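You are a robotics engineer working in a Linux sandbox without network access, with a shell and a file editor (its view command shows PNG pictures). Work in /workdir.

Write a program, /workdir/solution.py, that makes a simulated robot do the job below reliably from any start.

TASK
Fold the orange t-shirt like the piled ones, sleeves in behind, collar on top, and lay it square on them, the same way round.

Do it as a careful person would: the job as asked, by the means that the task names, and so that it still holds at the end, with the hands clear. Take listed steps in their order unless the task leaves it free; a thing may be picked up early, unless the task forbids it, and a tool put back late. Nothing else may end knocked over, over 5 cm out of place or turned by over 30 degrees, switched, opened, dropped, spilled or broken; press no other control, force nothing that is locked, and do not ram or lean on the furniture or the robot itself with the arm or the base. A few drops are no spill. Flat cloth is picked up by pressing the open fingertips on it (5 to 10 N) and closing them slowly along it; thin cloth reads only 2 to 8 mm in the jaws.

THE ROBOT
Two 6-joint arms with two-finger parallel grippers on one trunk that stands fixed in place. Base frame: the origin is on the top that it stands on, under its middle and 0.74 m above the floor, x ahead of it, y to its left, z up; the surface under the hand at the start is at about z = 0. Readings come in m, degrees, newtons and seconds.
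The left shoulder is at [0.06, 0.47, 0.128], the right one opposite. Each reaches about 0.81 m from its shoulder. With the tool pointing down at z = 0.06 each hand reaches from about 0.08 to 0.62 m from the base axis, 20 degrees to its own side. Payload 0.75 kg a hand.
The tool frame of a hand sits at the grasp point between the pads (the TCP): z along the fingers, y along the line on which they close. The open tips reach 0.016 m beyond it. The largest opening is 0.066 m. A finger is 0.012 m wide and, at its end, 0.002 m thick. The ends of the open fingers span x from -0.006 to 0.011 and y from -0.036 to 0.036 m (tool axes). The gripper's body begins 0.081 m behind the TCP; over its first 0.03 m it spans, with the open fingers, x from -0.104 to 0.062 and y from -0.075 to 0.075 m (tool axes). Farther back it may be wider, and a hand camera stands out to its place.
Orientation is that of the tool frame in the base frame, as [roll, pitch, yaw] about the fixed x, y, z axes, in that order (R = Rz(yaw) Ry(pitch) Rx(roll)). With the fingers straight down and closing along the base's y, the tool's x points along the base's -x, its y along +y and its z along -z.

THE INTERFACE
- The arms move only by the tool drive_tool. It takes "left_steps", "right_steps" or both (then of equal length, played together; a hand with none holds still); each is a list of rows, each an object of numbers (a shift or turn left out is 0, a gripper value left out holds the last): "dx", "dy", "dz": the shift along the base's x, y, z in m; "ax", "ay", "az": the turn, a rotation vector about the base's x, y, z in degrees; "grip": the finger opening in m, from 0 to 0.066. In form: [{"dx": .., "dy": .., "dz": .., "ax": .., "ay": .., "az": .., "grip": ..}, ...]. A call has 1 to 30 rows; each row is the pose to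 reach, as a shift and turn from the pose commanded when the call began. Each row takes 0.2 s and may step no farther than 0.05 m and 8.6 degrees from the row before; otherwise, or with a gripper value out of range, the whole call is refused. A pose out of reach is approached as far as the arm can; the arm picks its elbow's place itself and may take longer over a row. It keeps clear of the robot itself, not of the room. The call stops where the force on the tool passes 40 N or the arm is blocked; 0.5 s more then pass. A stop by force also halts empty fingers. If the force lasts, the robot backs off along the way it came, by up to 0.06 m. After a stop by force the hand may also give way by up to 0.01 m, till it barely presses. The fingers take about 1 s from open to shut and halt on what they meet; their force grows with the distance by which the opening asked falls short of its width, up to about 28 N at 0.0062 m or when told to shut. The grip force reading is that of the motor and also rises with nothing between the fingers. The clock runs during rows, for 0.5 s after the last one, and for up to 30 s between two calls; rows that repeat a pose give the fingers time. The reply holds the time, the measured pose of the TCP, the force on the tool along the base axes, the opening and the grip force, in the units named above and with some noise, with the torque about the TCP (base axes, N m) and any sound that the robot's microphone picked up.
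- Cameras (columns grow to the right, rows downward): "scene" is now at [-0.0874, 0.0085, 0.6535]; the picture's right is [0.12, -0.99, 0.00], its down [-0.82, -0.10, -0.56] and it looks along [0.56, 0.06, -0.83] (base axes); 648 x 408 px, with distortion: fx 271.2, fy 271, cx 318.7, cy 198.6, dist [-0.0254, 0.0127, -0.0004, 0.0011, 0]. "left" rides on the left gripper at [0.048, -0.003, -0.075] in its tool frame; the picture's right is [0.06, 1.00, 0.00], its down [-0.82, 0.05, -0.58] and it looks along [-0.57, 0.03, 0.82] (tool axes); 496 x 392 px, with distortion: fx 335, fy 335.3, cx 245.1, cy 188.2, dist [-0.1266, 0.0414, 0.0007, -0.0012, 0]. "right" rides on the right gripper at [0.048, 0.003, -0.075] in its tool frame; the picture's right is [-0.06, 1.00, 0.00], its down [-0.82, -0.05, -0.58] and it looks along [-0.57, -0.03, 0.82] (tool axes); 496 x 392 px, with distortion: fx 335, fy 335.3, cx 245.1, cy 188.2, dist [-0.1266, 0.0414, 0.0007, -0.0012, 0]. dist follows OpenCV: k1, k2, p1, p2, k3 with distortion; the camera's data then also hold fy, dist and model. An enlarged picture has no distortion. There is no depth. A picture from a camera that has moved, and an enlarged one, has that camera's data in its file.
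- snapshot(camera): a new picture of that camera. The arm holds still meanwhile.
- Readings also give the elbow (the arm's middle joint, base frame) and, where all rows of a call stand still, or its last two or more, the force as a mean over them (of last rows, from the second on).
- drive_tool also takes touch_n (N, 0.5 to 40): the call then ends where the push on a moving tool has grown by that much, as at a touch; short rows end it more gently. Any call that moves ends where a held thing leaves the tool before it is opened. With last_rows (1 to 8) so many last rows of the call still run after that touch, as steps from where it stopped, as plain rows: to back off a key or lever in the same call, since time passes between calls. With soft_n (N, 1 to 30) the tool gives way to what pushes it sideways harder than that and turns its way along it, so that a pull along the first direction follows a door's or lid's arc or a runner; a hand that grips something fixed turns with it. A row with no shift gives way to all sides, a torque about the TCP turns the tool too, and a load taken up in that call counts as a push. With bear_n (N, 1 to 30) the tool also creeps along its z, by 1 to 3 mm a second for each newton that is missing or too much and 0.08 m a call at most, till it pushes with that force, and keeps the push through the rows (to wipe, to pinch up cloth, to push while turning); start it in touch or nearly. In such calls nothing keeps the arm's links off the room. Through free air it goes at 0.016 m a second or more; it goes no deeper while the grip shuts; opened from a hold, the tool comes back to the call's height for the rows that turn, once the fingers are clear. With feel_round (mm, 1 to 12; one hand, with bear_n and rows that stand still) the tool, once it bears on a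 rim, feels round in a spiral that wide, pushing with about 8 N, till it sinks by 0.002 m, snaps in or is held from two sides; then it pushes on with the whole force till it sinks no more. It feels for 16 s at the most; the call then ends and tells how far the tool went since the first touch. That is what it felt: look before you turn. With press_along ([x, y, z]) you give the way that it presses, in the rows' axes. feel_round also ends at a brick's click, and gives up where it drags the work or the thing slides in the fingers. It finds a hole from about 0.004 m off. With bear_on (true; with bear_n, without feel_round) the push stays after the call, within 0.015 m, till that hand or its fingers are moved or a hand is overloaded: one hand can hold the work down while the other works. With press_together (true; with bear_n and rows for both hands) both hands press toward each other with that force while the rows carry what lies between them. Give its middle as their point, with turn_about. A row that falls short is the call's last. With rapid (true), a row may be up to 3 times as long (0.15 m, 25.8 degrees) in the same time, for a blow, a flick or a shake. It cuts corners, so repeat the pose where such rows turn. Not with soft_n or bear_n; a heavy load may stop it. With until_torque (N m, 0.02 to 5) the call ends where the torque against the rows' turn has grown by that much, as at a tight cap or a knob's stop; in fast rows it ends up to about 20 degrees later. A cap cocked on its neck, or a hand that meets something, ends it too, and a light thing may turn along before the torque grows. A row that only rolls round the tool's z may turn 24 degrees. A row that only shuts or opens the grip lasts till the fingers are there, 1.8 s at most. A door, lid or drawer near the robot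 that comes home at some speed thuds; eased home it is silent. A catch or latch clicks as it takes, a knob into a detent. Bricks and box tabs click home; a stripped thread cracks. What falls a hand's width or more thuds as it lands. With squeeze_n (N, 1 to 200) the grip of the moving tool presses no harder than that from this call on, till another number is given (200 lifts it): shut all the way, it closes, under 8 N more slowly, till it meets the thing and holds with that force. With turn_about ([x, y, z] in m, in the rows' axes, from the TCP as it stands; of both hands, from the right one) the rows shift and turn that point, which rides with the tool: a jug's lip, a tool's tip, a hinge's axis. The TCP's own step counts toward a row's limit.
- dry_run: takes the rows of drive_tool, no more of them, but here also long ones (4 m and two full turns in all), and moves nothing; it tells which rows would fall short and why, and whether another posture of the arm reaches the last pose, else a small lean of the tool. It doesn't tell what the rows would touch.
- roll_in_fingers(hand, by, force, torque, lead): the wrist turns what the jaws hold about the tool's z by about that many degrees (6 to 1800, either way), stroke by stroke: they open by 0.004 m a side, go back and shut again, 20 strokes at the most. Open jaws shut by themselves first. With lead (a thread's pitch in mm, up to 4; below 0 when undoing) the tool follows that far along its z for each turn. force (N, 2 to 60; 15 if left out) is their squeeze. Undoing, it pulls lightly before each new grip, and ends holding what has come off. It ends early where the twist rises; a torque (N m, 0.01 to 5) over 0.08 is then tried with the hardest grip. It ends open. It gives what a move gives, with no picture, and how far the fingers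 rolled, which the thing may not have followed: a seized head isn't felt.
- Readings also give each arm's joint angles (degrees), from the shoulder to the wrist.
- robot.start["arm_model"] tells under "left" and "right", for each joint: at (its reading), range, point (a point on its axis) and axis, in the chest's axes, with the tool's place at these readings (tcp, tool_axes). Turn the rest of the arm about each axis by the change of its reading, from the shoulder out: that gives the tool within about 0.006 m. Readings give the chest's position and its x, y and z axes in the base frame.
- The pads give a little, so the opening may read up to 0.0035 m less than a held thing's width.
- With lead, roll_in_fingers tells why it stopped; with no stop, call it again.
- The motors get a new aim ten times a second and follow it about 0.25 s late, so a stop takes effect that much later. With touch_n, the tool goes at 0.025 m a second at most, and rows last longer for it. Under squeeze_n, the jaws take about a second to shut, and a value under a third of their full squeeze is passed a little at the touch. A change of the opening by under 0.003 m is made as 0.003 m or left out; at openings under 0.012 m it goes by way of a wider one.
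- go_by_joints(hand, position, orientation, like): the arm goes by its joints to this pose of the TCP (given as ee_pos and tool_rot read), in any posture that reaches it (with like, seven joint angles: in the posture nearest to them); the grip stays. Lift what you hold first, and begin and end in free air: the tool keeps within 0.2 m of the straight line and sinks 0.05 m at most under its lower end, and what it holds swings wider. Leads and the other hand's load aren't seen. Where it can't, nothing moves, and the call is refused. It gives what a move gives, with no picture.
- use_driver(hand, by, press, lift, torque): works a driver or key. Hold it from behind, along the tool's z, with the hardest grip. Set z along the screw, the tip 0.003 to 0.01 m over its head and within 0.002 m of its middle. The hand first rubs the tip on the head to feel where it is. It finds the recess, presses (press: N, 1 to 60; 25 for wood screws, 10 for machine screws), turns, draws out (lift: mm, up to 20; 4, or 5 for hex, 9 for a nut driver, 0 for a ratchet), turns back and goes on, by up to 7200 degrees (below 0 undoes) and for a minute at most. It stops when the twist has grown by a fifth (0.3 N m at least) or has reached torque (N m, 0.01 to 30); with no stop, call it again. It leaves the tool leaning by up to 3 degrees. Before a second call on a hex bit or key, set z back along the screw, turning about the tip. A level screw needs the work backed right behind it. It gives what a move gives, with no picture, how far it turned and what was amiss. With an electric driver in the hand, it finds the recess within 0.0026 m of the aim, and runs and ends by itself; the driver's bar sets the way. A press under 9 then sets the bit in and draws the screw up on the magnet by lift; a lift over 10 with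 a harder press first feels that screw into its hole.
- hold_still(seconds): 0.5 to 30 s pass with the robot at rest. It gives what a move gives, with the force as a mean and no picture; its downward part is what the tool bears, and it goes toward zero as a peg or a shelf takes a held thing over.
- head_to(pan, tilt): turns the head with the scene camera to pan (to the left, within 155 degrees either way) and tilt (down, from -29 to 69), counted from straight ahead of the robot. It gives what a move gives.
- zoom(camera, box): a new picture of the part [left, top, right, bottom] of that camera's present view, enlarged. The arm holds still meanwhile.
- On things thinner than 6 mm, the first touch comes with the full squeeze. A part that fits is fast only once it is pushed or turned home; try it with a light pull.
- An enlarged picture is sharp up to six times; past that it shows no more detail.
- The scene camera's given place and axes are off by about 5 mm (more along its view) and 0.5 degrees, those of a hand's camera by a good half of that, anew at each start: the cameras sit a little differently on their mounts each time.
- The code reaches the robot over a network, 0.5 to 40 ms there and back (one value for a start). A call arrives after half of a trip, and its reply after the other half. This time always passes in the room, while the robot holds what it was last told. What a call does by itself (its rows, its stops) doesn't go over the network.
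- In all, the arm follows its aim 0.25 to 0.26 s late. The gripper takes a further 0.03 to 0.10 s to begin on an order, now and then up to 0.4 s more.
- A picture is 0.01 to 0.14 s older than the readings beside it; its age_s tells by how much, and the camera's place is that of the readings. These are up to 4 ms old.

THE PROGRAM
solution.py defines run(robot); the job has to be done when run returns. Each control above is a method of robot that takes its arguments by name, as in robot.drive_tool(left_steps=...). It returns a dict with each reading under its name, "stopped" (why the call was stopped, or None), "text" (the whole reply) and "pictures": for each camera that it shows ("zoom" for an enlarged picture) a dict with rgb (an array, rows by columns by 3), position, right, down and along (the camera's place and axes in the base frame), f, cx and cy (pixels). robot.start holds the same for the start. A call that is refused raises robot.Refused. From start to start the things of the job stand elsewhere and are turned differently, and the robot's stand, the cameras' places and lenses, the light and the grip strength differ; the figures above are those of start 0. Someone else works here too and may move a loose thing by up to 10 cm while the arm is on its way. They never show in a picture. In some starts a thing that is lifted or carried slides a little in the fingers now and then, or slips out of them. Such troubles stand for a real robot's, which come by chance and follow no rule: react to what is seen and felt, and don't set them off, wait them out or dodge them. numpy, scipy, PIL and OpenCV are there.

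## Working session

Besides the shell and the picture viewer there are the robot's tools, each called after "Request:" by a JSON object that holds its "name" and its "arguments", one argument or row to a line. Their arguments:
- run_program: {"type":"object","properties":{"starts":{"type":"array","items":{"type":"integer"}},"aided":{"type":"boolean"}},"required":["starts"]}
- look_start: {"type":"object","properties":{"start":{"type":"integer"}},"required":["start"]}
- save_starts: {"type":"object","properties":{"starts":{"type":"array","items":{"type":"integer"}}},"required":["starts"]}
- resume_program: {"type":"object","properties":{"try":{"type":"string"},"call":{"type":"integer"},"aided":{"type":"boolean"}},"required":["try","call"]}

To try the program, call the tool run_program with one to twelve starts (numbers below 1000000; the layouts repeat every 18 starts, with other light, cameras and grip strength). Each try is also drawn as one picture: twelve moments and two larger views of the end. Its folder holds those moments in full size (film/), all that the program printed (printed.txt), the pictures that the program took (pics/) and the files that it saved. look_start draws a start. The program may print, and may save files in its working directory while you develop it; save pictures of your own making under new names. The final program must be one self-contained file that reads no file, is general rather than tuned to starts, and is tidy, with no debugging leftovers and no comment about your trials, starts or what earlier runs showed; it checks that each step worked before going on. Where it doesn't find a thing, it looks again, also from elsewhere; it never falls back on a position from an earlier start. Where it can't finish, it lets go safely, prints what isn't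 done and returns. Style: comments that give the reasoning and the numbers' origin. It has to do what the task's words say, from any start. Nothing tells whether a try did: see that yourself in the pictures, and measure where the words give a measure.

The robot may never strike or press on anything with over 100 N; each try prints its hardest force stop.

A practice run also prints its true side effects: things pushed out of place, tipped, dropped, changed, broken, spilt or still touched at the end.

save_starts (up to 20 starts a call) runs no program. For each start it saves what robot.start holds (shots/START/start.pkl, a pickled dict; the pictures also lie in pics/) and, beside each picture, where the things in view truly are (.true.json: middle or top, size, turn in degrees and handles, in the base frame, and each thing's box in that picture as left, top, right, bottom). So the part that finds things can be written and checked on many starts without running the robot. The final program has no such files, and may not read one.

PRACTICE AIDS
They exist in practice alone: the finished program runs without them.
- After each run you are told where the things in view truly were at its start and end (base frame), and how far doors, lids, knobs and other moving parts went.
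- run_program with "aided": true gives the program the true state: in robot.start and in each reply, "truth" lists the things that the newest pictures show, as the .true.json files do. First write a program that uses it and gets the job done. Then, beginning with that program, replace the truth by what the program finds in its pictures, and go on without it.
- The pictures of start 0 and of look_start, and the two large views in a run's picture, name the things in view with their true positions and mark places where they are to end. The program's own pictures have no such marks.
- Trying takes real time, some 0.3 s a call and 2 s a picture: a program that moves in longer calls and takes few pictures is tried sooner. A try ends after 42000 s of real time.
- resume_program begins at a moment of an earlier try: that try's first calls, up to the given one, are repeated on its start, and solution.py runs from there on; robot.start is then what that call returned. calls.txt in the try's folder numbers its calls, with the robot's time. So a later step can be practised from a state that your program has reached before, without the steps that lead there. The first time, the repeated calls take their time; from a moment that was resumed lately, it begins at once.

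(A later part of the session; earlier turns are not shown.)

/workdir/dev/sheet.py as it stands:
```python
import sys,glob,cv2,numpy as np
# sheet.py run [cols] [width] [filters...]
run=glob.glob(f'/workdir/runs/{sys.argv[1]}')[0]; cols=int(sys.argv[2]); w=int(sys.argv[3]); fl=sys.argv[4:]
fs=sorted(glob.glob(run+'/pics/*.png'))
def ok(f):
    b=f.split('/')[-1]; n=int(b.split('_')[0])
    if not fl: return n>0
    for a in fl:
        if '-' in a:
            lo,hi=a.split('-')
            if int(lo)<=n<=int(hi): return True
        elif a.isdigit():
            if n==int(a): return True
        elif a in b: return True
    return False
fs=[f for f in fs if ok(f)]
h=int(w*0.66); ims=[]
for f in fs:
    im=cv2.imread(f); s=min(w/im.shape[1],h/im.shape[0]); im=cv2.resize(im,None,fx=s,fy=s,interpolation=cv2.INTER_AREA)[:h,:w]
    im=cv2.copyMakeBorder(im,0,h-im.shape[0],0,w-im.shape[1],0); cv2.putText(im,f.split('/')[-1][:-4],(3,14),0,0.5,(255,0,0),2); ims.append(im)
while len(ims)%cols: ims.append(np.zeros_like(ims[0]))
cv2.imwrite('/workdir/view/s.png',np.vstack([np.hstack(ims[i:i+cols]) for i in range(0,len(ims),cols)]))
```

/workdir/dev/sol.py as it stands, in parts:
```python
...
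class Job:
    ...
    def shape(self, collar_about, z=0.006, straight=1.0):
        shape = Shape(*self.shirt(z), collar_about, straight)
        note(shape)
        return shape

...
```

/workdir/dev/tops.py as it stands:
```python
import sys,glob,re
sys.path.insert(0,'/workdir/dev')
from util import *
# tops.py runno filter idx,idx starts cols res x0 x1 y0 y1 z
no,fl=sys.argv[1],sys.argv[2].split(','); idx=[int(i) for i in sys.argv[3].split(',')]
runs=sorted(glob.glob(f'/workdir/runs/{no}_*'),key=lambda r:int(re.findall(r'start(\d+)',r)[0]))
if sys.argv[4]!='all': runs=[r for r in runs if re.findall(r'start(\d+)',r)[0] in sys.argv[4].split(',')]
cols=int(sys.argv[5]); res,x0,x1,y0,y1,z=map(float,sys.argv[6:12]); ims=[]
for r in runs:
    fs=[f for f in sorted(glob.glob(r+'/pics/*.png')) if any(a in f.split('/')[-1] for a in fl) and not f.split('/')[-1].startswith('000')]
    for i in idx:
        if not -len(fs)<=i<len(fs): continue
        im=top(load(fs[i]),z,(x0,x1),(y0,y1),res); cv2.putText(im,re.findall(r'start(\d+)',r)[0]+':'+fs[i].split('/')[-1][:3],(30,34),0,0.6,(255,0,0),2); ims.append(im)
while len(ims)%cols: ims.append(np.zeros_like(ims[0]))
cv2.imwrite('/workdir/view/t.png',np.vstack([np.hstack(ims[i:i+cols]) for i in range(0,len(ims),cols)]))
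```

View /workdir/view/s0.png

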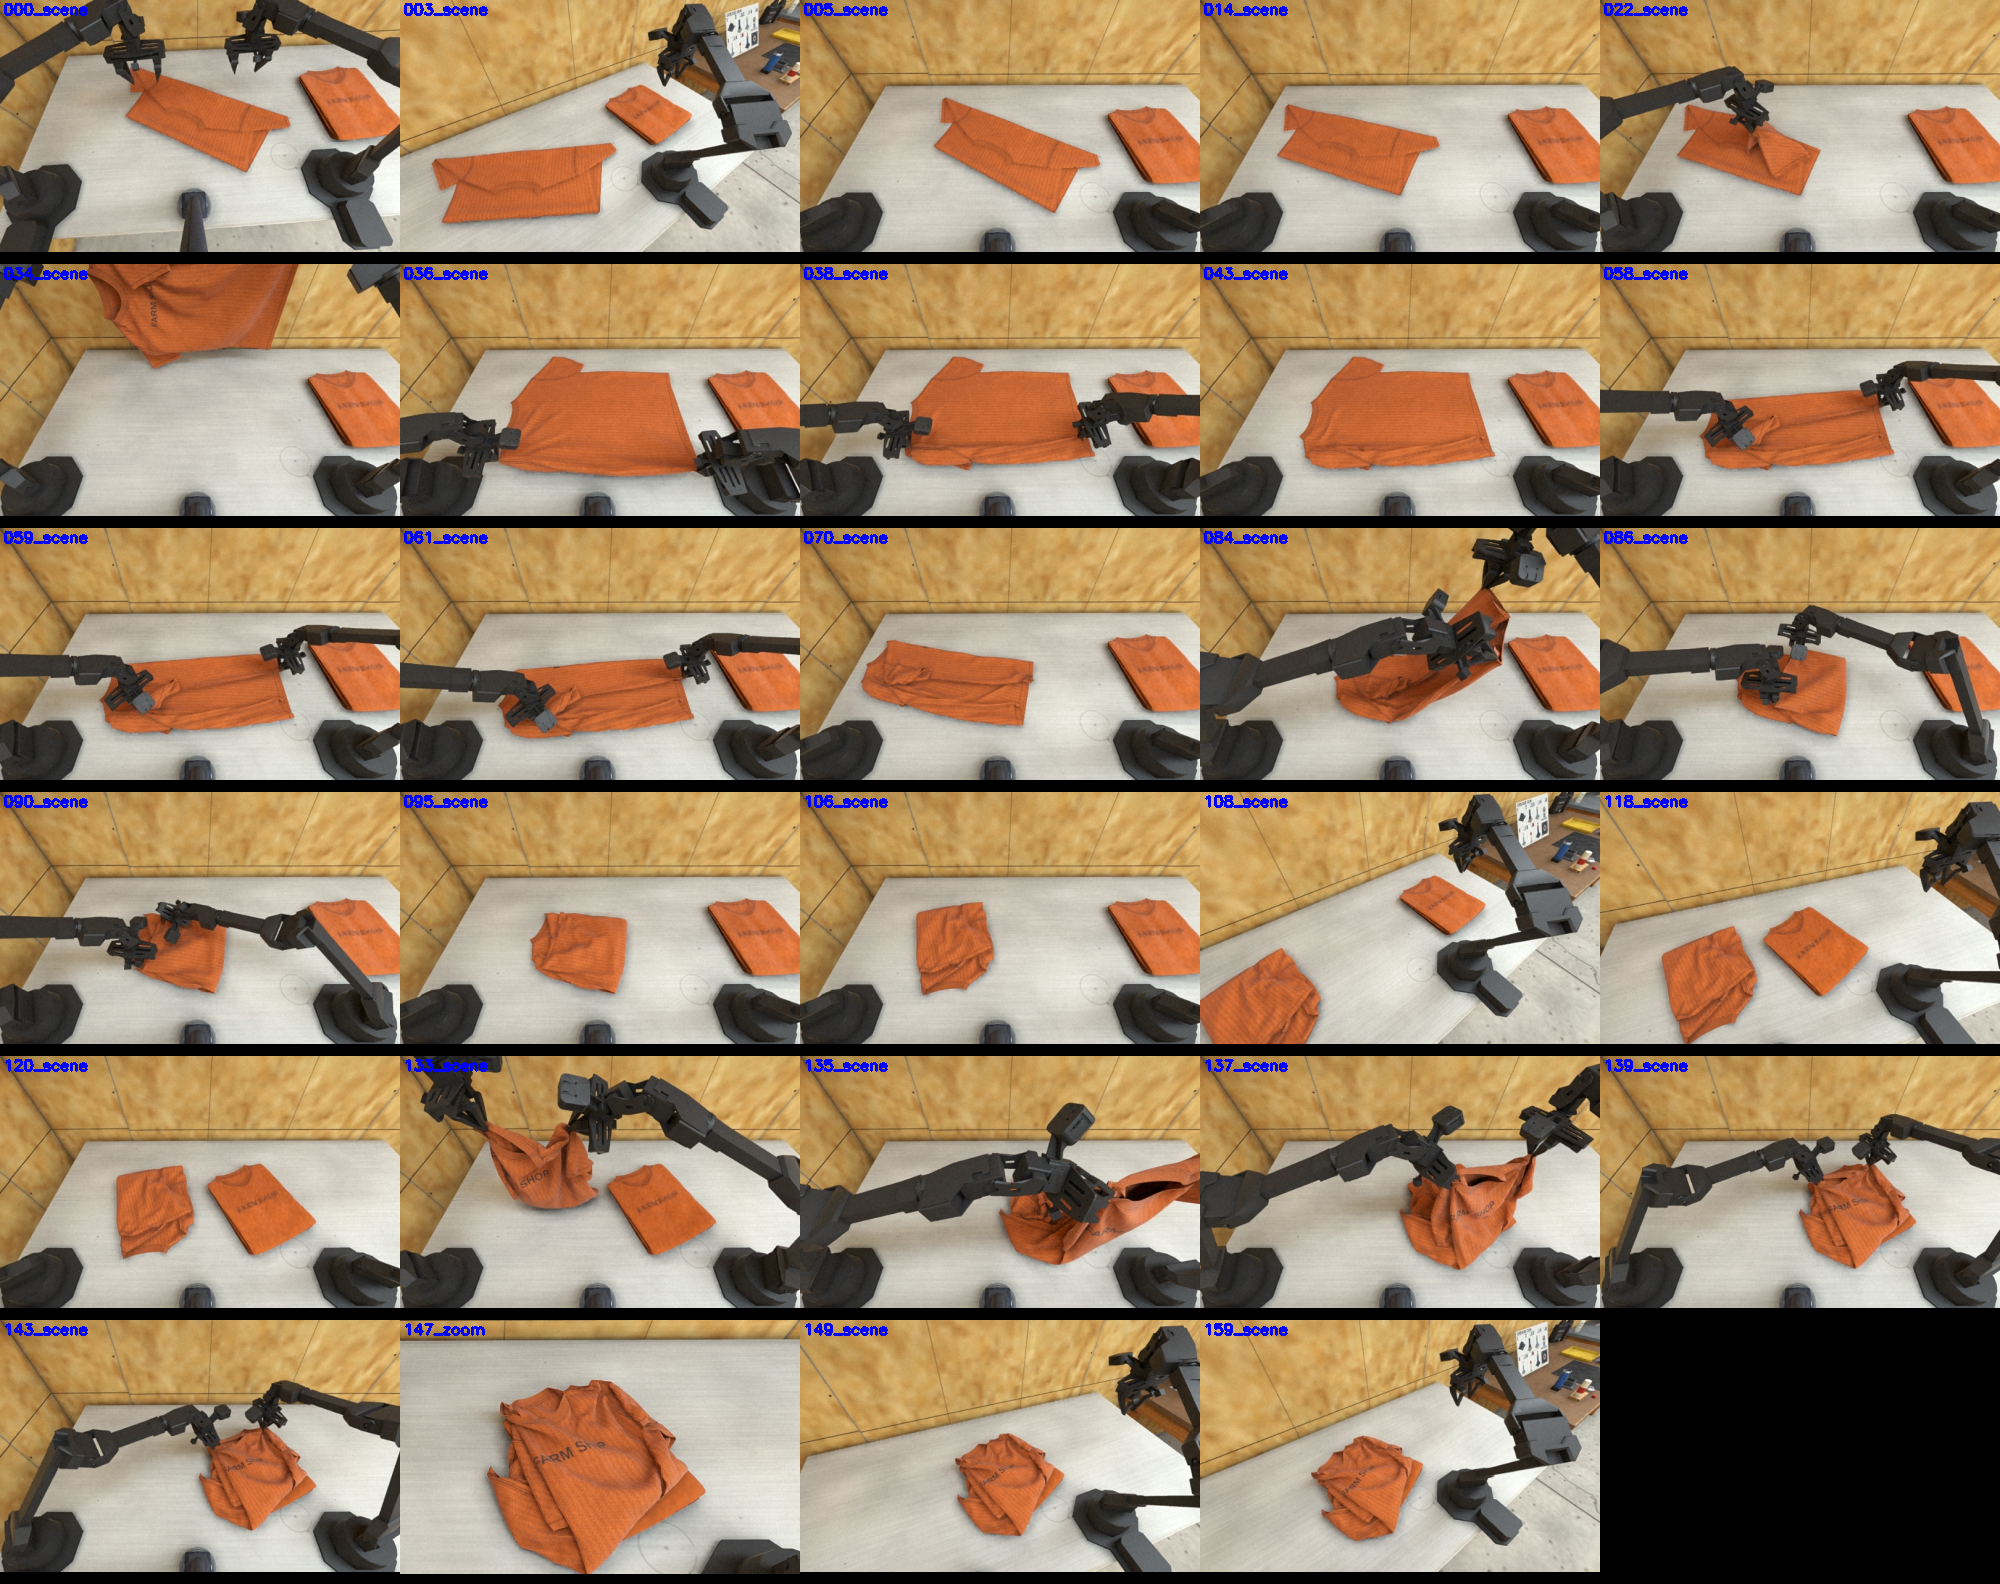

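```bash
cd /workdir && python dev/grid.py 009 400 scene 3,4,5,6,7 1,2,3,6,8,17 && cp view/g.png view/g0.png; grep -v '>' runs/009_start1/log.txt | sed -n '/halve/,/aside/p' | cut -c1-150 | head -60;  grep -v '>' runs/009_start1/log.txt | grep shove | cut -c1-170
```

```text
 74 halve.grasp            t=102.0 (2647s) L [189 -86  57] Fz 1.2 w 44.3/0 | R [ 456 -107   58] Fz 1.4 w 44.2/0 
 75   [left]
  aim left -0.005000000000000039 None
 76   [right]
  aim right -0.010000000000000044 None
 77 halve.grasp            t=103.0 (2663s) L [209 -86  47] Fz 0.5 w 44.3/0 | R [432 -97  30] Fz -0.1 w 44.2/0 
 78 halve.grasp            t=104.0 (2703s) L [208 -85  22] Fz 3.0 w 44.2/0 | R [435 -96  23] Fz 0.1 w 44.2/0 
 79 grasp.bear             t=105.3 (2758s) L [208 -86  22] Fz 5.4 w 44.4/1 | R [436 -95  19] Fz 0.4 w 44.2/0 
 80 grasp.bear             t=106.4 (2812s) L [208 -86  22] Fz 6.5 w 44.5/0 | R [437 -94  17] Fz 1.3 w 44.2/0 
 81 grasp.bear             t=107.5 (2864s) L [208 -86  22] Fz 6.5 w 44.5/0 | R [438 -93  16] Fz 9.3 w 44.0/0 
 82 grasp.bear             t=108.6 (2913s) L [208 -86  22] Fz 5.9 w 44.5/0 | R [438 -93  16] Fz 7.0 w 44.0/0 
 83 halve.grasp            t=110.1 (2982s) L [209 -86  22] Fz 6.8 w 2.0/27 | R [435 -91  17] Fz 4.5 w 1.7/26 
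 84   [left]
 85   [right]
 86 halve.carry            t=113.1 (3095s) L [ 199 -235  278] Fz -0.3 w 1.8/27 | R [ 425 -270  310] Fz -1.9 w 1.6/26 
 87   [scene]
 88 halve.carry            t=116.4 (3196s) L [225  71 106] Fz -0.6 w 1.8/27 | R [438  37  92] Fz -0.1 w 1.6/26 
 89   [scene]
 90   [left]
  end left None
 91   [right]
  end right None
 92 halve.carry            t=117.6 (3256s) L [233 139  42] Fz -0.6 w 1.8/27 | R [450 107  31] Fz 0.4 w 1.6/25 
 93   [scene]
 94 halve.release          t=118.8 (3316s) L [233 140  42] Fz -0.4 w 34.8/0 | R [449 110  32] Fz 1.2 w 34.4/0 
 95 halve.release          t=119.7 (3344s) L [232 141 109] Fz -1.5 w 34.8/0 | R [432  85  76] Fz -0.6 w 34.6/0 
 96 halve.park             t=125.0 (3364s) L [242 557 307] Fz -1.1 w 34.8/0 | R [ 240 -557  322] Fz -1.6 w 34.6/0 
 97   [scene]
 98 aside.slide            t=128.2 (3374s) L [450 121  86] Fz -0.7 w 11.8/0 | R [268 -35  83] Fz -1.2 w 11.6/0 
  shove Frame([ 0.389 -0.644], 18.6) Frame([ 0.365 -0.21 ], 20.0) [0. 1.] -0.040470918390967114
109 fetch.shove            t=149.1 (3650s) R [ 407 -829   18] Fz -0.3 w 65.6/0 
110 shove.bear             t=150.6 (3653s) R [ 408 -830   18] Fz 4.4 w 65.6/0 
111 fetch.shove            t=153.5 (3662s) R [ 410 -687   31] Fz 0.4 w 65.3/0 stopped in row 12 (right hand): the force on the tool passed its limit at 47 N (the readings
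112 fetch.shove            t=154.7 (3668s) R [ 422 -649   42] Fz 4.0 w 65.3/0 stopped in row 4 (right hand): the force on the tool passed its limit at 40 N (the readings 
113 shove.park             t=158.6 (3682s) R [ 244 -563  299] Fz -0.8 w 65.6/0 
  shove Frame([ 0.371 -0.432], -62.3) Frame([ 0.389 -0.644], 18.6) [-0. -1.] 0.14100000000000001
146 restore.shove          t=194.4 (4423s) R [ 452 -241  141] Fz -1.5 w 66.0/0 
147 shove.bear             t=195.9 (4428s) R [ 453 -240  138] Fz 0.8 w 66.0/0 
148 shove.bear             t=197.0 (4434s) R [ 453 -240  135] Fz 1.4 w 66.0/0 
149 restore.shove          t=197.7 (4439s) R [ 453 -240  134] Fz 0.7 w 66.0/0 
150 restore.shove          t=200.1 (4495s) R [ 245 -465   60] Fz 19.7 w 66.0/0 
151 shove.park             t=203.2 (4543s) R [ 226 -571  288] Fz -0.5 w 66.0/0 
```

View /workdir/view/g0.png

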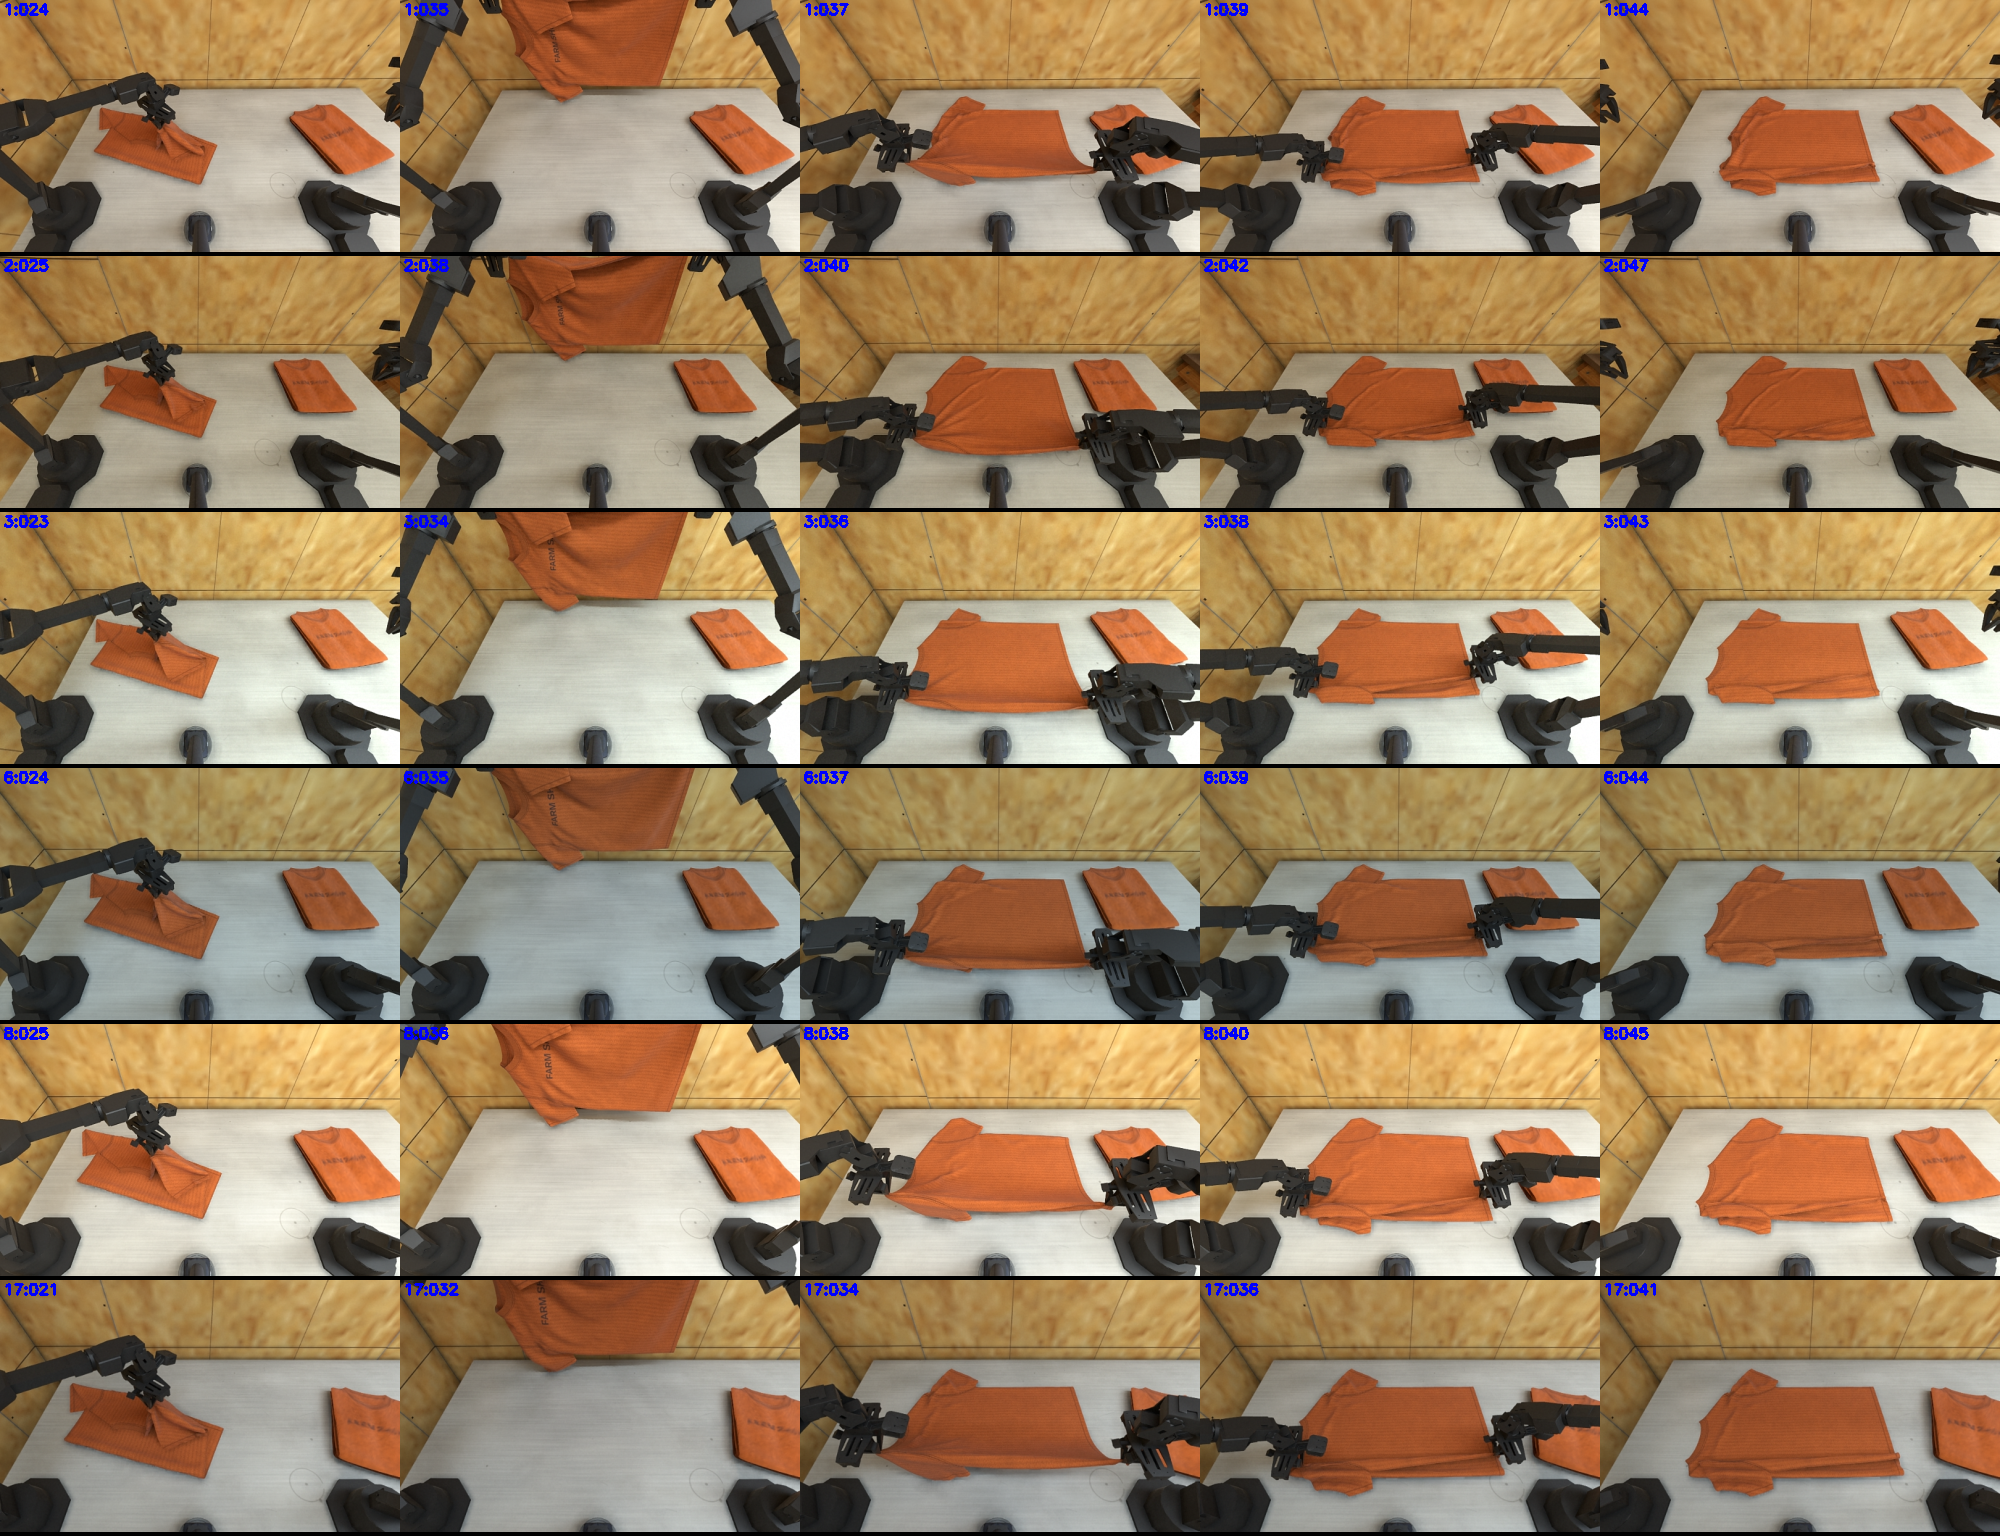

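```bash
cd /workdir && grep -E "shove" runs/009_start{0,2,6,13,17}/log.txt | grep -v '>' | cut -c6-150; sed -n '/^1[0-9][0-9]/p' runs/009_start1/calls.txt | sed -n 20,40p | cut -c1-200; ls runs/009_start1/film; python - <<'EOF'
import cv2,glob,numpy as np
fs=sorted(glob.glob('/workdir/runs/009_start1/pics/*_scene.png'))
print([f.split('/')[-1] for f in fs])
EOF
```

```text
009_start0/log.txt:  shove Frame([ 0.384 -0.595], -9.0) Frame([ 0.365 -0.21 ], 3.0) [0. 1.] 0.039787817860164776
009_start0/log.txt:  8 fetch.shove            t=12.8 (33s) R [ 398 -786   25] Fz 0.9 w 66.1/0 
009_start0/log.txt:  9 shove.bear             t=14.3 (38s) R [ 398 -786   21] Fz 6.0 w 66.1/0 
009_start0/log.txt: 10 shove.bear             t=15.4 (41s) R [ 398 -786   21] Fz 4.7 w 66.1/0 
009_start0/log.txt: 11 fetch.shove            t=20.4 (241s) R [ 412 -367   24] Fz 1.5 w 66.1/0 
009_start0/log.txt: 12 fetch.shove            t=21.7 (305s) R [ 413 -399  135] Fz -2.2 w 66.1/0 
009_start0/log.txt: 13 shove.park             t=24.9 (313s) R [ 245 -557  308] Fz -0.7 w 66.1/0 
009_start0/log.txt:  shove Frame([0.414 0.034], -28.6) Frame([ 0.384 -0.595], -9.0) [-0. -1.] 0.06834131984544765
009_start0/log.txt: 17 shove                  t=31.6 (332s) R [399  77 160] Fz 0.1 w 66.1/0 
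009_start0/log.txt: 18 shove.bear             t=33.1 (336s) R [400  78 136] Fz -1.9 w 66.1/0 
009_start0/log.txt: 19 shove.bear             t=34.2 (339s) R [400  78 126] Fz 0.3 w 66.1/0 
009_start0/log.txt: 20 shove.bear             t=35.4 (342s) R [400  78 121] Fz 0.9 w 66.1/0 
009_start0/log.txt: 21 shove.bear             t=36.5 (344s) R [400  78 115] Fz 1.1 w 66.1/0 
009_start0/log.txt: 22 shove                  t=37.3 (346s) R [402  93 129] Fz 0.2 w 66.1/0 
009_start0/log.txt: 23 shove                  t=40.0 (354s) R [ 396 -107  104] Fz -0.3 w 66.1/0 
009_start0/log.txt: 24 shove                  t=42.8 (407s) R [ 344 -390  150] Fz -1.4 w 66.1/0 
009_start0/log.txt: 25 shove.park             t=46.1 (447s) R [ 244 -560  304] Fz -2.5 w 66.1/0 
009_start2/log.txt:  shove Frame([ 0.435 -0.572], 1.8) Frame([ 0.365 -0.21 ], 13.8) [0. 1.] 0.033709423884973194
009_start2/log.txt:111 fetch.shove            t=154.3 (4113s) R [ 474 -755   26] Fz 0.5 w 65.9/0 
009_start2/log.txt:112 shove.bear             t=155.8 (4118s) R [ 474 -755   19] Fz 1.3 w 65.9/0 
009_start2/log.txt:113 fetch.shove            t=160.7 (4146s) R [ 435 -362   18] Fz 2.5 w 65.9/0 
009_start2/log.txt:114 fetch.shove            t=162.0 (4152s) R [ 440 -381  138] Fz -0.5 w 65.9/0 
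009_start2/log.txt:115 shove.park             t=165.5 (4161s) R [ 245 -560  306] Fz -0.9 w 65.9/0 
009_start2/log.txt:  shove Frame([ 0.398 -0.195], -29.7) Frame([ 0.435 -0.572], 1.8) [-0. -1.] 0.1212856939653936
009_start2/log.txt:150 restore.shove          t=207.2 (4956s) R [376  11  23] Fz 0.4 w 65.6/0 
009_start2/log.txt:151 shove.bear             t=207.9 (4970s) R [376  12  22] Fz -0.7 w 65.6/0 
009_start2/log.txt:152 shove.bear             t=208.6 (4985s) R [376  12  22] Fz 1.0 w 65.6/0 
009_start2/log.txt:153 shove.bear             t=209.3 (5000s) R [376  12  22] Fz 0.3 w 65.6/0 
009_start2/log.txt:154 shove.bear             t=210.0 (5016s) R [376  12  22] Fz -0.1 w 65.6/0 
009_start2/log.txt:155 restore.shove          t=210.7 (5032s) R [376  12  22] Fz 0.0 w 65.6/0 
009_start2/log.txt:156 restore.shove          t=214.1 (5111s) R [ 306 -380  144] Fz -1.4 w 65.6/0 
009_start2/log.txt:157 shove.park             t=217.2 (5172s) R [ 242 -556  305] Fz -1.6 w 65.6/0 
009_start6/log.txt:  shove Frame([ 0.438 -0.557], 3.3) Frame([ 0.365 -0.21 ], 15.3) [0. 1.] 0.03351560440173884
009_start6/log.txt:105 fetch.shove            t=152.1 (3767s) R [ 482 -742   26] Fz 0.1 w 65.7/0 
009_start6/log.txt:106 shove.bear             t=153.7 (3770s) R [ 483 -742   22] Fz 7.5 w 65.4/0 
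009_start6/log.txt:107 shove.bear             t=154.8 (3772s) R [ 483 -742   22] Fz 4.1 w 65.7/0 
009_start6/log.txt:108 fetch.shove            t=159.8 (3792s) R [ 438 -358   25] Fz 2.0 w 65.7/0 
009_start6/log.txt:109 fetch.shove            t=161.1 (3795s) R [ 446 -379  138] Fz -1.0 w 65.7/0 
009_start6/log.txt:110 shove.park             t=164.7 (3801s) R [ 245 -560  308] Fz -1.8 w 65.7/0 
009_start6/log.txt:  shove Frame([ 0.379 -0.208], 13.3) Frame([ 0.438 -0.557], 3.3) [-0. -1.] -0.01876591972596539
009_start6/log.txt:146 restore.shove          t=208.3 (4824s) R [350 -30  23] Fz 0.0 w 65.7/0 
009_start6/log.txt:147 shove.bear             t=209.9 (4878s) R [351 -28  18] Fz 1.6 w 65.7/0 
009_start6/log.txt:148 restore.shove          t=214.9 (5001s) R [ 447 -393   16] Fz 0.1 w 65.7/0 
009_start6/log.txt:149 restore.shove          t=216.2 (5029s) R [ 447 -372  138] Fz -1.4 w 65.7/0 
009_start6/log.txt:150 shove.park             t=219.4 (5036s) R [ 243 -557  309] Fz -1.6 w 65.7/0 
009_start13/log.txt:  shove Frame([ 0.371 -0.637], 5.9) Frame([ 0.365 -0.21 ], 17.9) [0. 1.] -0.00673487313499071
009_start13/log.txt: 95 fetch.shove            t=135.7 (3347s) R [ 383 -821   26] Fz -0.3 w 66.0/0 
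009_start13/log.txt: 96 shove.bear             t=137.2 (3350s) R [ 383 -822   20] Fz 4.8 w 66.0/0 
009_start13/log.txt: 97 fetch.shove            t=143.1 (3377s) R [ 400 -365   22] Fz 0.2 w 66.0/0 
009_start13/log.txt: 98 fetch.shove            t=144.4 (3381s) R [ 420 -392  137] Fz -0.7 w 66.0/0 
009_start13/log.txt: 99 shove.park             t=148.1 (3389s) R [ 245 -561  308] Fz -1.4 w 66.0/0 
009_start13/log.txt:  shove Frame([ 0.36  -0.216], -72.9) Frame([ 0.371 -0.637], 5.9) [-0. -1.] 0.14100000000000001
009_start13/log.txt:133 restore.shove          t=189.8 (4196s) R [ 435 -134  166] Fz -1.7 w 65.6/0 
009_start13/log.txt:134 shove.bear             t=191.3 (4201s) R [ 437 -131  164] Fz 1.3 w 65.6/0 
009_start13/log.txt:135 restore.shove          t=192.1 (4203s) R [ 437 -131  159] Fz 1.3 w 65.6/0 
009_start13/log.txt:136 restore.shove          t=193.6 (4208s) R [ 445 -224  147] Fz 0.2 w 65.6/0 
009_start13/log.txt:137 restore.shove          t=195.9 (4283s) R [ 226 -451   53] Fz -0.8 w 65.6/0 
009_start13/log.txt:138 shove.park             t=199.0 (4290s) R [ 239 -560  296] Fz -0.7 w 65.6/0 
009_start17/log.txt:  shove Frame([ 0.343 -0.626], -18.7) Frame([ 0.365 -0.21 ], 3.0) [0. 1.] 0.05330051179678213
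009_start17/log.txt:108 fetch.shove            t=137.3 (3168s) R [ 327 -817   31] Fz 0.1 w 65.7/0 
009_start17/log.txt:109 shove.bear             t=138.8 (3172s) R [ 327 -817   25] Fz 1.1 w 65.7/0 
009_start17/log.txt:110 fetch.shove            t=144.7 (3366s) R [ 424 -372   22] Fz 2.3 w 65.4/0 
009_start17/log.txt:111 fetch.shove            t=146.1 (3408s) R [ 428 -388  136] Fz -1.4 w 65.7/0 
009_start17/log.txt:112 shove.park             t=149.2 (3415s) R [ 247 -564  306] Fz -2.2 w 65.7/0 
119 164.7 s snapshot
120 164.7 s snapshot
121 165.6 s drive_tool
122 166.3 s drive_tool
123 167.6 s drive_tool
124 169.9 s drive_tool
125 169.9 s snapshot
126 170.0 s snapshot
127 173.0 s drive_tool
128 173.0 s snapshot
129 175.3 s drive_tool
130 175.3 s snapshot
131 176.1 s drive_tool
132 176.1 s snapshot
133 178.9 s drive_tool
134 178.9 s snapshot
135 178.9 s snapshot
136 178.9 s snapshot
137 180.2 s drive_tool
138 180.2 s snapshot
139 181.3 s drive_tool
00_0s.png
01_24s.png
02_42s.png
03_58s.png
04_82s.png
05_89s.png
06_116s.png
07_132s.png
08_160s.png
09_179s.png
10_188s.png
11_206s.png
['000_scene.png', '003_scene.png', '005_scene.png', '014_scene.png', '024_scene.png', '035_scene.png', '037_scene.png', '039_scene.png', '044_scene.png', '055_scene.png', '060_scene.png', '074_scene.png', '075_scene.png', '077_scene.png', '087_scene.png', '103_scene.png', '105_scene.png', '109_scene.png', '114_scene.png', '124_scene.png', '126_scene.png', '136_scene.png', '138_scene.png', '150_scene.png', '152_scene.png', '154_scene.png', '156_scene.png', '160_scene.png', '166_scene.png', '176_scene.png']
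```

```bash
cd /workdir && python dev/grid.py 009 490 left 0 && python - <<'EOF'
import cv2,numpy as np
g=cv2.imread('/workdir/view/g.png'); h=g.shape[0]//9
t=[g[i*h:(i+1)*h] for i in range(9)][1:]
cv2.imwrite('/workdir/view/g0.png',np.vstack([np.hstack(t[:4]),np.hstack(t[4:])]))
EOF
grep -h take_shoulder runs/009_start{1,2,3,6,8,9,13,17}/log.txt | cut -c1-110; python dev/tops.py 009 scene 2 1,17 2 0.0008 0.1 0.6 -0.2 0.65 0.006
```

```text
 13 first_side.take_shoulder t=21.3 (390s) L [313  38  66] Fz 0.0 w 39.8/0 
 14 first_side.take_shoulder t=22.2 (396s) L [320  31  33] Fz 1.4 w 39.8/0 
 15 take_shoulder.bear     t=23.9 (461s) L [320  32  26] Fz 0.8 w 39.8/0 
 16 take_shoulder.bear     t=25.0 (518s) L [319  32  24] Fz 2.0 w 39.8/0 
 17 first_side.take_shoulder t=27.1 (630s) L [320  32  22] Fz 2.9 w 3.4/27 
 13 first_side.take_shoulder t=21.6 (383s) L [310  32  66] Fz -1.3 w 39.8/0 
 14 first_side.take_shoulder t=22.5 (385s) L [318  25  35] Fz 1.4 w 39.8/0 
 15 take_shoulder.bear     t=24.2 (445s) L [317  26  23] Fz 1.2 w 39.8/0 
 16 take_shoulder.bear     t=25.3 (507s) L [318  25  21] Fz 2.7 w 39.8/0 
 17 first_side.take_shoulder t=30.8 (788s) L [318  25  20] Fz 3.8 w 2.6/4 
 18 take_shoulder.tighten  t=31.5 (825s) L [318  25  20] Fz 3.5 w 2.6/4 
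 12 first_side.take_shoulder t=21.6 (379s) L [316  36  67] Fz -0.6 w 40.6/0 
 13 first_side.take_shoulder t=22.6 (389s) L [318  27  33] Fz 0.5 w 40.6/0 
 14 take_shoulder.bear     t=24.3 (464s) L [319  26  26] Fz 3.2 w 40.6/0 
 15 first_side.take_shoulder t=29.8 (747s) L [320  27  24] Fz 3.4 w 4.2/11 
 16 take_shoulder.tighten  t=30.6 (783s) L [320  27  24] Fz 4.0 w 4.2/12 
 13 first_side.take_shoulder t=21.8 (385s) L [310  35  65] Fz 0.7 w 40.3/0 
 14 first_side.take_shoulder t=22.7 (393s) L [319  27  34] Fz 0.8 w 40.3/0 
 15 take_shoulder.bear     t=24.5 (464s) L [318  27  26] Fz 1.6 w 40.3/0 
 16 first_side.take_shoulder t=30.0 (705s) L [319  27  24] Fz 3.1 w 4.2/12 
 17 take_shoulder.tighten  t=30.8 (739s) L [319  27  24] Fz 3.3 w 4.2/12 
 13 first_side.take_shoulder t=22.8 (479s) L [312  31  64] Fz 0.6 w 39.4/0 
 14 first_side.take_shoulder t=23.7 (481s) L [318  24  34] Fz 1.1 w 39.4/0 
 15 take_shoulder.bear     t=25.4 (545s) L [318  24  26] Fz 0.8 w 39.4/0 
 16 take_shoulder.bear     t=26.6 (598s) L [318  24  22] Fz 1.8 w 39.4/0 
 17 first_side.take_shoulder t=32.1 (859s) L [319  25  20] Fz 3.2 w 3.6/12 
 18 take_shoulder.tighten  t=32.8 (903s) L [319  25  20] Fz 4.3 w 3.6/13 
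 12 first_side.take_shoulder t=20.8 (315s) L [319  28  67] Fz -0.3 w 39.8/0 
 13 first_side.take_shoulder t=21.8 (326s) L [322  19  35] Fz 0.7 w 39.8/0 
 14 take_shoulder.bear     t=23.5 (394s) L [322  20  26] Fz 0.9 w 39.8/0 
 15 take_shoulder.bear     t=24.7 (449s) L [322  19  23] Fz 2.5 w 39.8/0 
 16 first_side.take_shoulder t=30.2 (727s) L [322  20  20] Fz 2.8 w 3.0/3 
 17 take_shoulder.tighten  t=30.9 (775s) L [322  20  20] Fz 3.0 w 3.0/3 
 13 first_side.take_shoulder t=23.1 (436s) L [309  40  67] Fz -0.6 w 40.5/0 
 14 first_side.take_shoulder t=24.0 (443s) L [316  32  33] Fz 0.7 w 40.5/0 
 15 take_shoulder.bear     t=25.9 (519s) L [316  32  23] Fz 1.4 w 40.5/0 
 16 first_side.take_shoulder t=27.7 (609s) L [316  32  22] Fz 3.0 w 1.4/33 
 12 first_side.take_shoulder t=21.7 (400s) L [320  35  66] Fz 0.0 w 40.3/0 
 13 first_side.take_shoulder t=22.7 (407s) L [329  26  33] Fz 0.1 w 40.3/0 
 14 take_shoulder.bear     t=24.4 (469s) L [329  26  24] Fz 1.3 w 40.3/0 
 15 first_side.take_shoulder t=26.3 (572s) L [330  26  22] Fz 3.7 w 3.4/24 
```

View /workdir/view/g0.png

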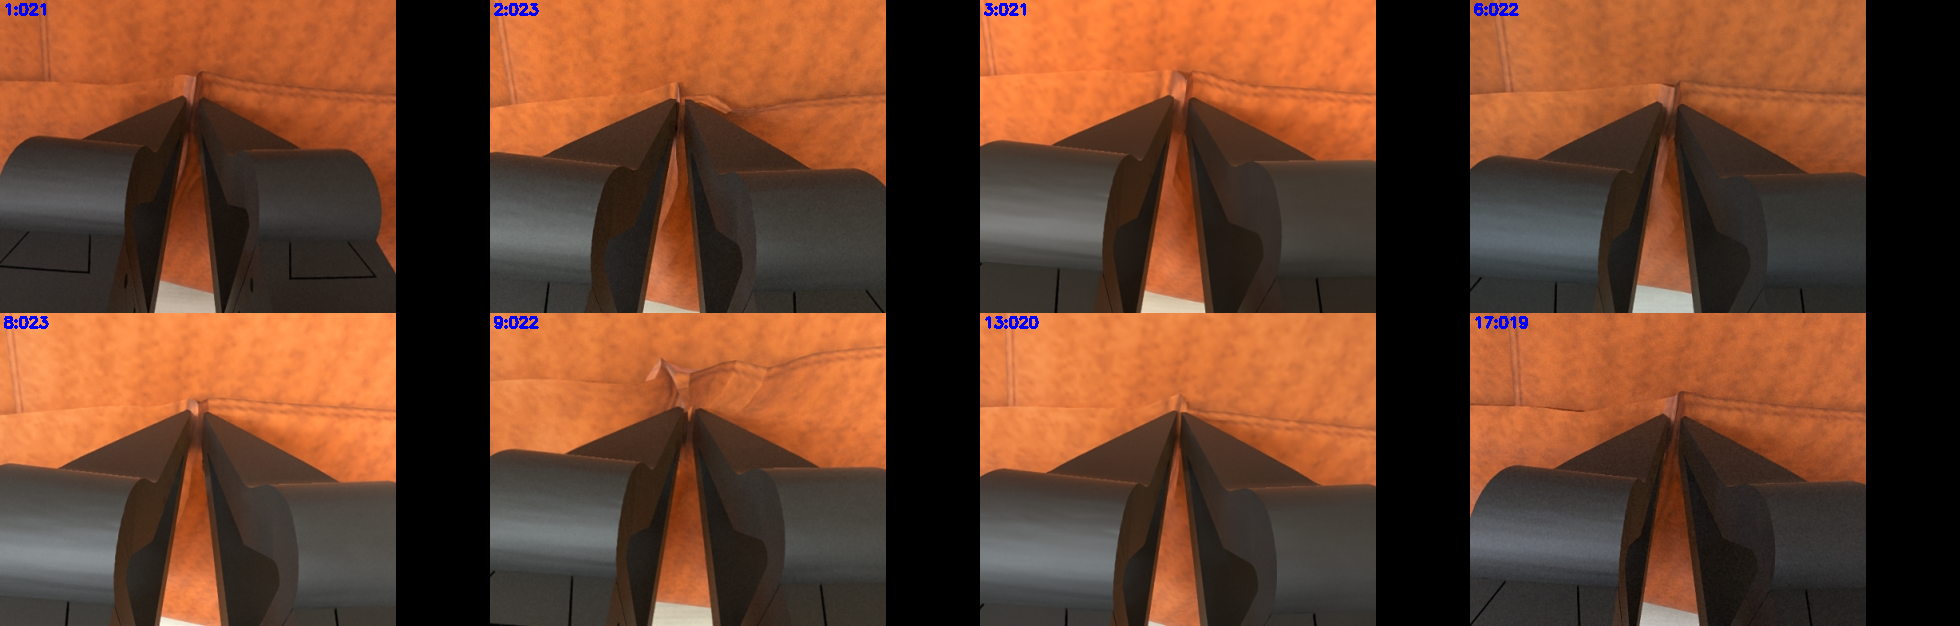

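View /workdir/view/t.png

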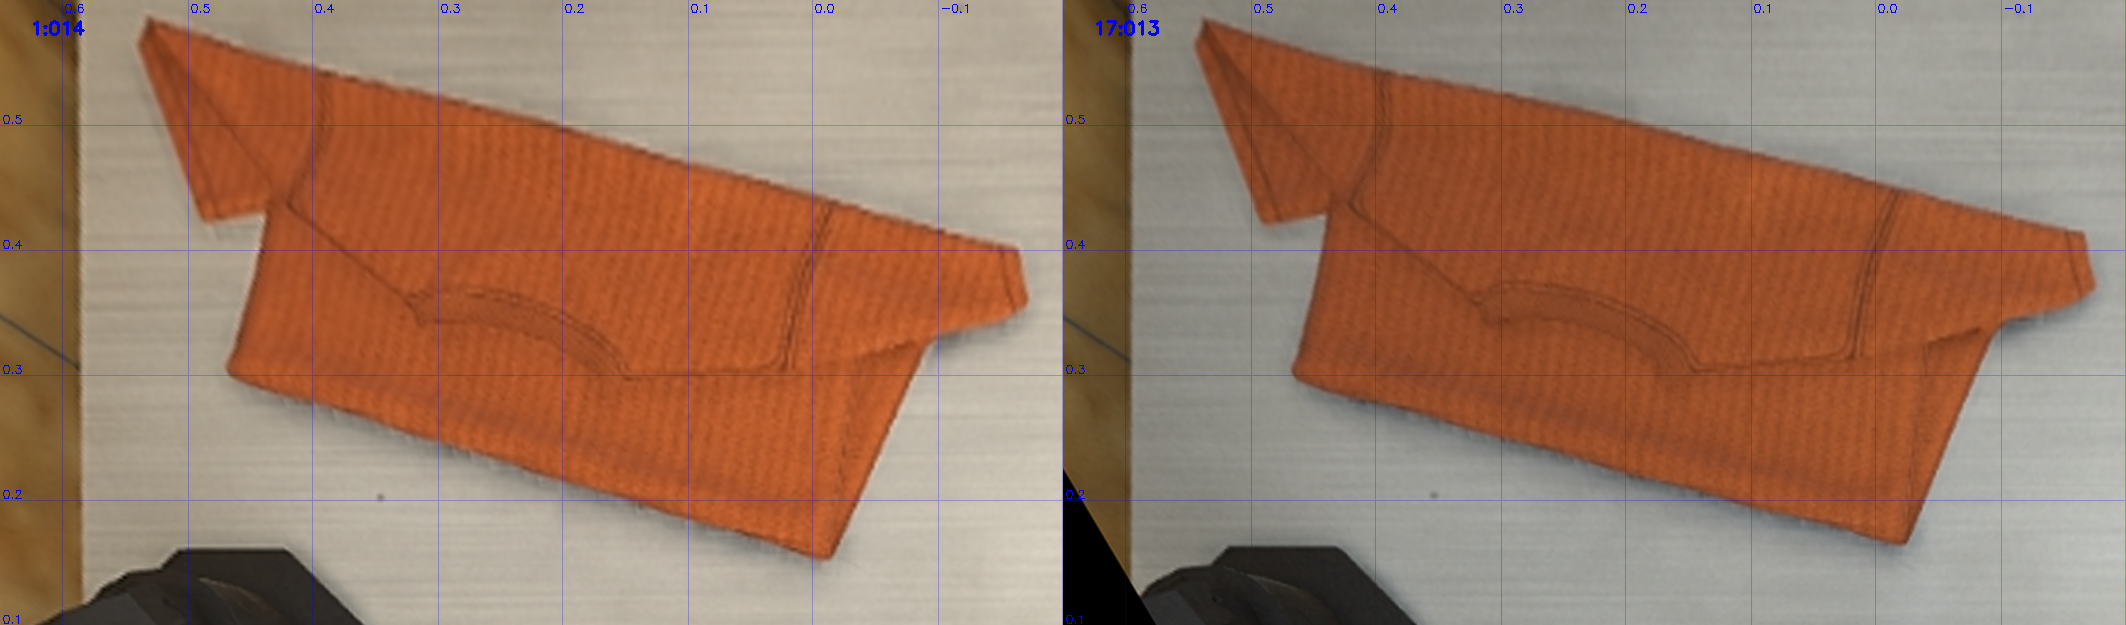

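```bash
cd /workdir && python dev/grid.py 009 640 scene 11,13,14 1,6,17 && cp view/g.png view/g0.png; python dev/sheet.py 009_start1 4 480 103-114; grep -E "second_side|push_along" runs/009_start1/log.txt | cut -c1-140; grep -E "first_side.carry" runs/009_start{9,2}/log.txt | cut -c1-160
```

```text
  8 push_along.bear        t=10.9 (102s) L [422 148  24] Fz 2.4 w 11.7/0 | R [ 356 -201   24] Fz 0.7 w 11.6/0 
  9 push_along.bear        t=12.0 (168s) L [422 148  22] Fz 3.5 w 11.7/0 | R [ 356 -201   22] Fz 3.1 w 11.5/0 
 10 slide.push_along       t=14.2 (320s) L [462 358  22] Fz 4.6 w 11.6/0 | R [346  23  20] Fz 3.9 w 11.5/0 
 51 second_side.grasp      t=72.2 (1810s) L [593 255  58] Fz 0.9 w 43.9/0 | R [ 552 -340   55] Fz 0.8 w 43.8/0 
 54 second_side.grasp      t=73.2 (1814s) L [608 247  39] Fz -0.7 w 43.9/0 | R [ 540 -302   43] Fz 0.5 w 43.8/0 
 55 second_side.grasp      t=73.9 (1820s) L [612 244  29] Fz 1.4 w 43.9/0 | R [ 544 -301   27] Fz 1.2 w 43.8/0 
 58 second_side.grasp      t=77.6 (1961s) L [610 234  19] Fz 6.1 w 2.3/27 | R [ 543 -299   18] Fz 7.5 w 2.3/28 
 61 second_side.carry      t=81.6 (2175s) L [376 247  32] Fz -1.2 w 2.2/27 | R [ 411 -298   30] Fz -0.5 w 2.2/27 
 64 second_side.carry      t=82.4 (2225s) L [348 240  32] Fz -0.5 w 2.2/27 | R [ 381 -294   33] Fz -1.1 w 2.2/27 
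 66 push_along.bear        t=83.9 (2302s) L [348 239  31] Fz 0.1 w 2.2/27 | R [ 381 -294   31] Fz 0.8 w 2.2/27 
 67 push_along.bear        t=85.0 (2337s) L [348 239  29] Fz 1.1 w 2.2/27 | R [ 381 -294   30] Fz 1.2 w 2.2/28 
 68 push_along.bear        t=86.1 (2367s) L [349 238  27] Fz 2.4 w 2.2/27 | R [ 382 -294   27] Fz 2.1 w 2.2/26 
 69 second_side.push_along t=89.1 (2500s) L [409 470  21] Fz 2.5 w 2.3/27 | R [368 -61  20] Fz 2.9 w 2.2/27 
 70 second_side.release    t=90.6 (2566s) L [410 474  22] Fz 1.2 w 35.1/0 | R [366 -60  20] Fz 3.8 w 35.0/0 
 71 second_side.release    t=91.5 (2603s) L [409 473  84] Fz -0.8 w 35.3/0 | R [365 -60  71] Fz -1.6 w 35.2/0 
 72 second_side.park       t=96.6 (2630s) L [245 561 302] Fz -1.0 w 35.3/0 | R [ 240 -554  318] Fz -1.6 w 35.2/0 
100 push_along.bear        t=130.6 (3423s) L [456 114  32] Fz 0.3 w 11.8/0 | R [270 -26  36] Fz 1.3 w 11.6/0 
101 push_along.bear        t=131.7 (3448s) L [456 114  26] Fz 0.7 w 11.8/0 | R [270 -26  31] Fz 2.5 w 11.5/0 
102 push_along.bear        t=132.8 (3479s) L [456 114  23] Fz 2.8 w 11.8/0 | R [270 -26  28] Fz 2.1 w 11.5/0 
103 slide.push_along       t=137.0 (3604s) L [244 231  23] Fz 4.1 w 12.0/1 | R [439 113  23] Fz 4.9 w 11.5/0 
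runs/009_start9/log.txt: 19 first_side.carry       t=33.1 (891s) L [325 136 167] Fz 0.2 w 2.0/27 
runs/009_start9/log.txt: 29 first_side.carry       t=47.6 (1496s) L [572 294 555] Fz -3.5 w 2.2/26 | R [ 572 -297  579] Fz -1.7 w 3.1/26 
runs/009_start9/log.txt: 31 first_side.carry       t=52.2 (1616s) L [138 308  83] Fz 0.4 w 2.0/26 | R [ 102 -304   83] Fz 0.5 w 3.0/26 
runs/009_start9/log.txt: 33 first_side.carry       t=53.8 (1681s) L [195 304  33] Fz 1.4 w 2.0/26 | R [ 228 -302   31] Fz -0.1 w 3.0/26 
runs/009_start2/log.txt: 20 first_side.carry       t=33.6 (939s) L [321 143 163] Fz 0.1 w 2.6/3 
runs/009_start2/log.txt: 31 first_side.carry       t=49.1 (1538s) L [571 293 556] Fz -4.0 w 2.6/4 | R [ 573 -294  583] Fz -2.1 w 2.9/33 
runs/009_start2/log.txt: 33 first_side.carry       t=53.6 (1671s) L [138 307  85] Fz 0.7 w 2.6/3 | R [ 102 -307   83] Fz 0.5 w 2.9/32 
runs/009_start2/log.txt: 35 first_side.carry       t=55.1 (1710s) L [197 303  30] Fz 0.5 w 2.6/4 | R [ 229 -302   32] Fz 0.6 w 2.9/33 
```

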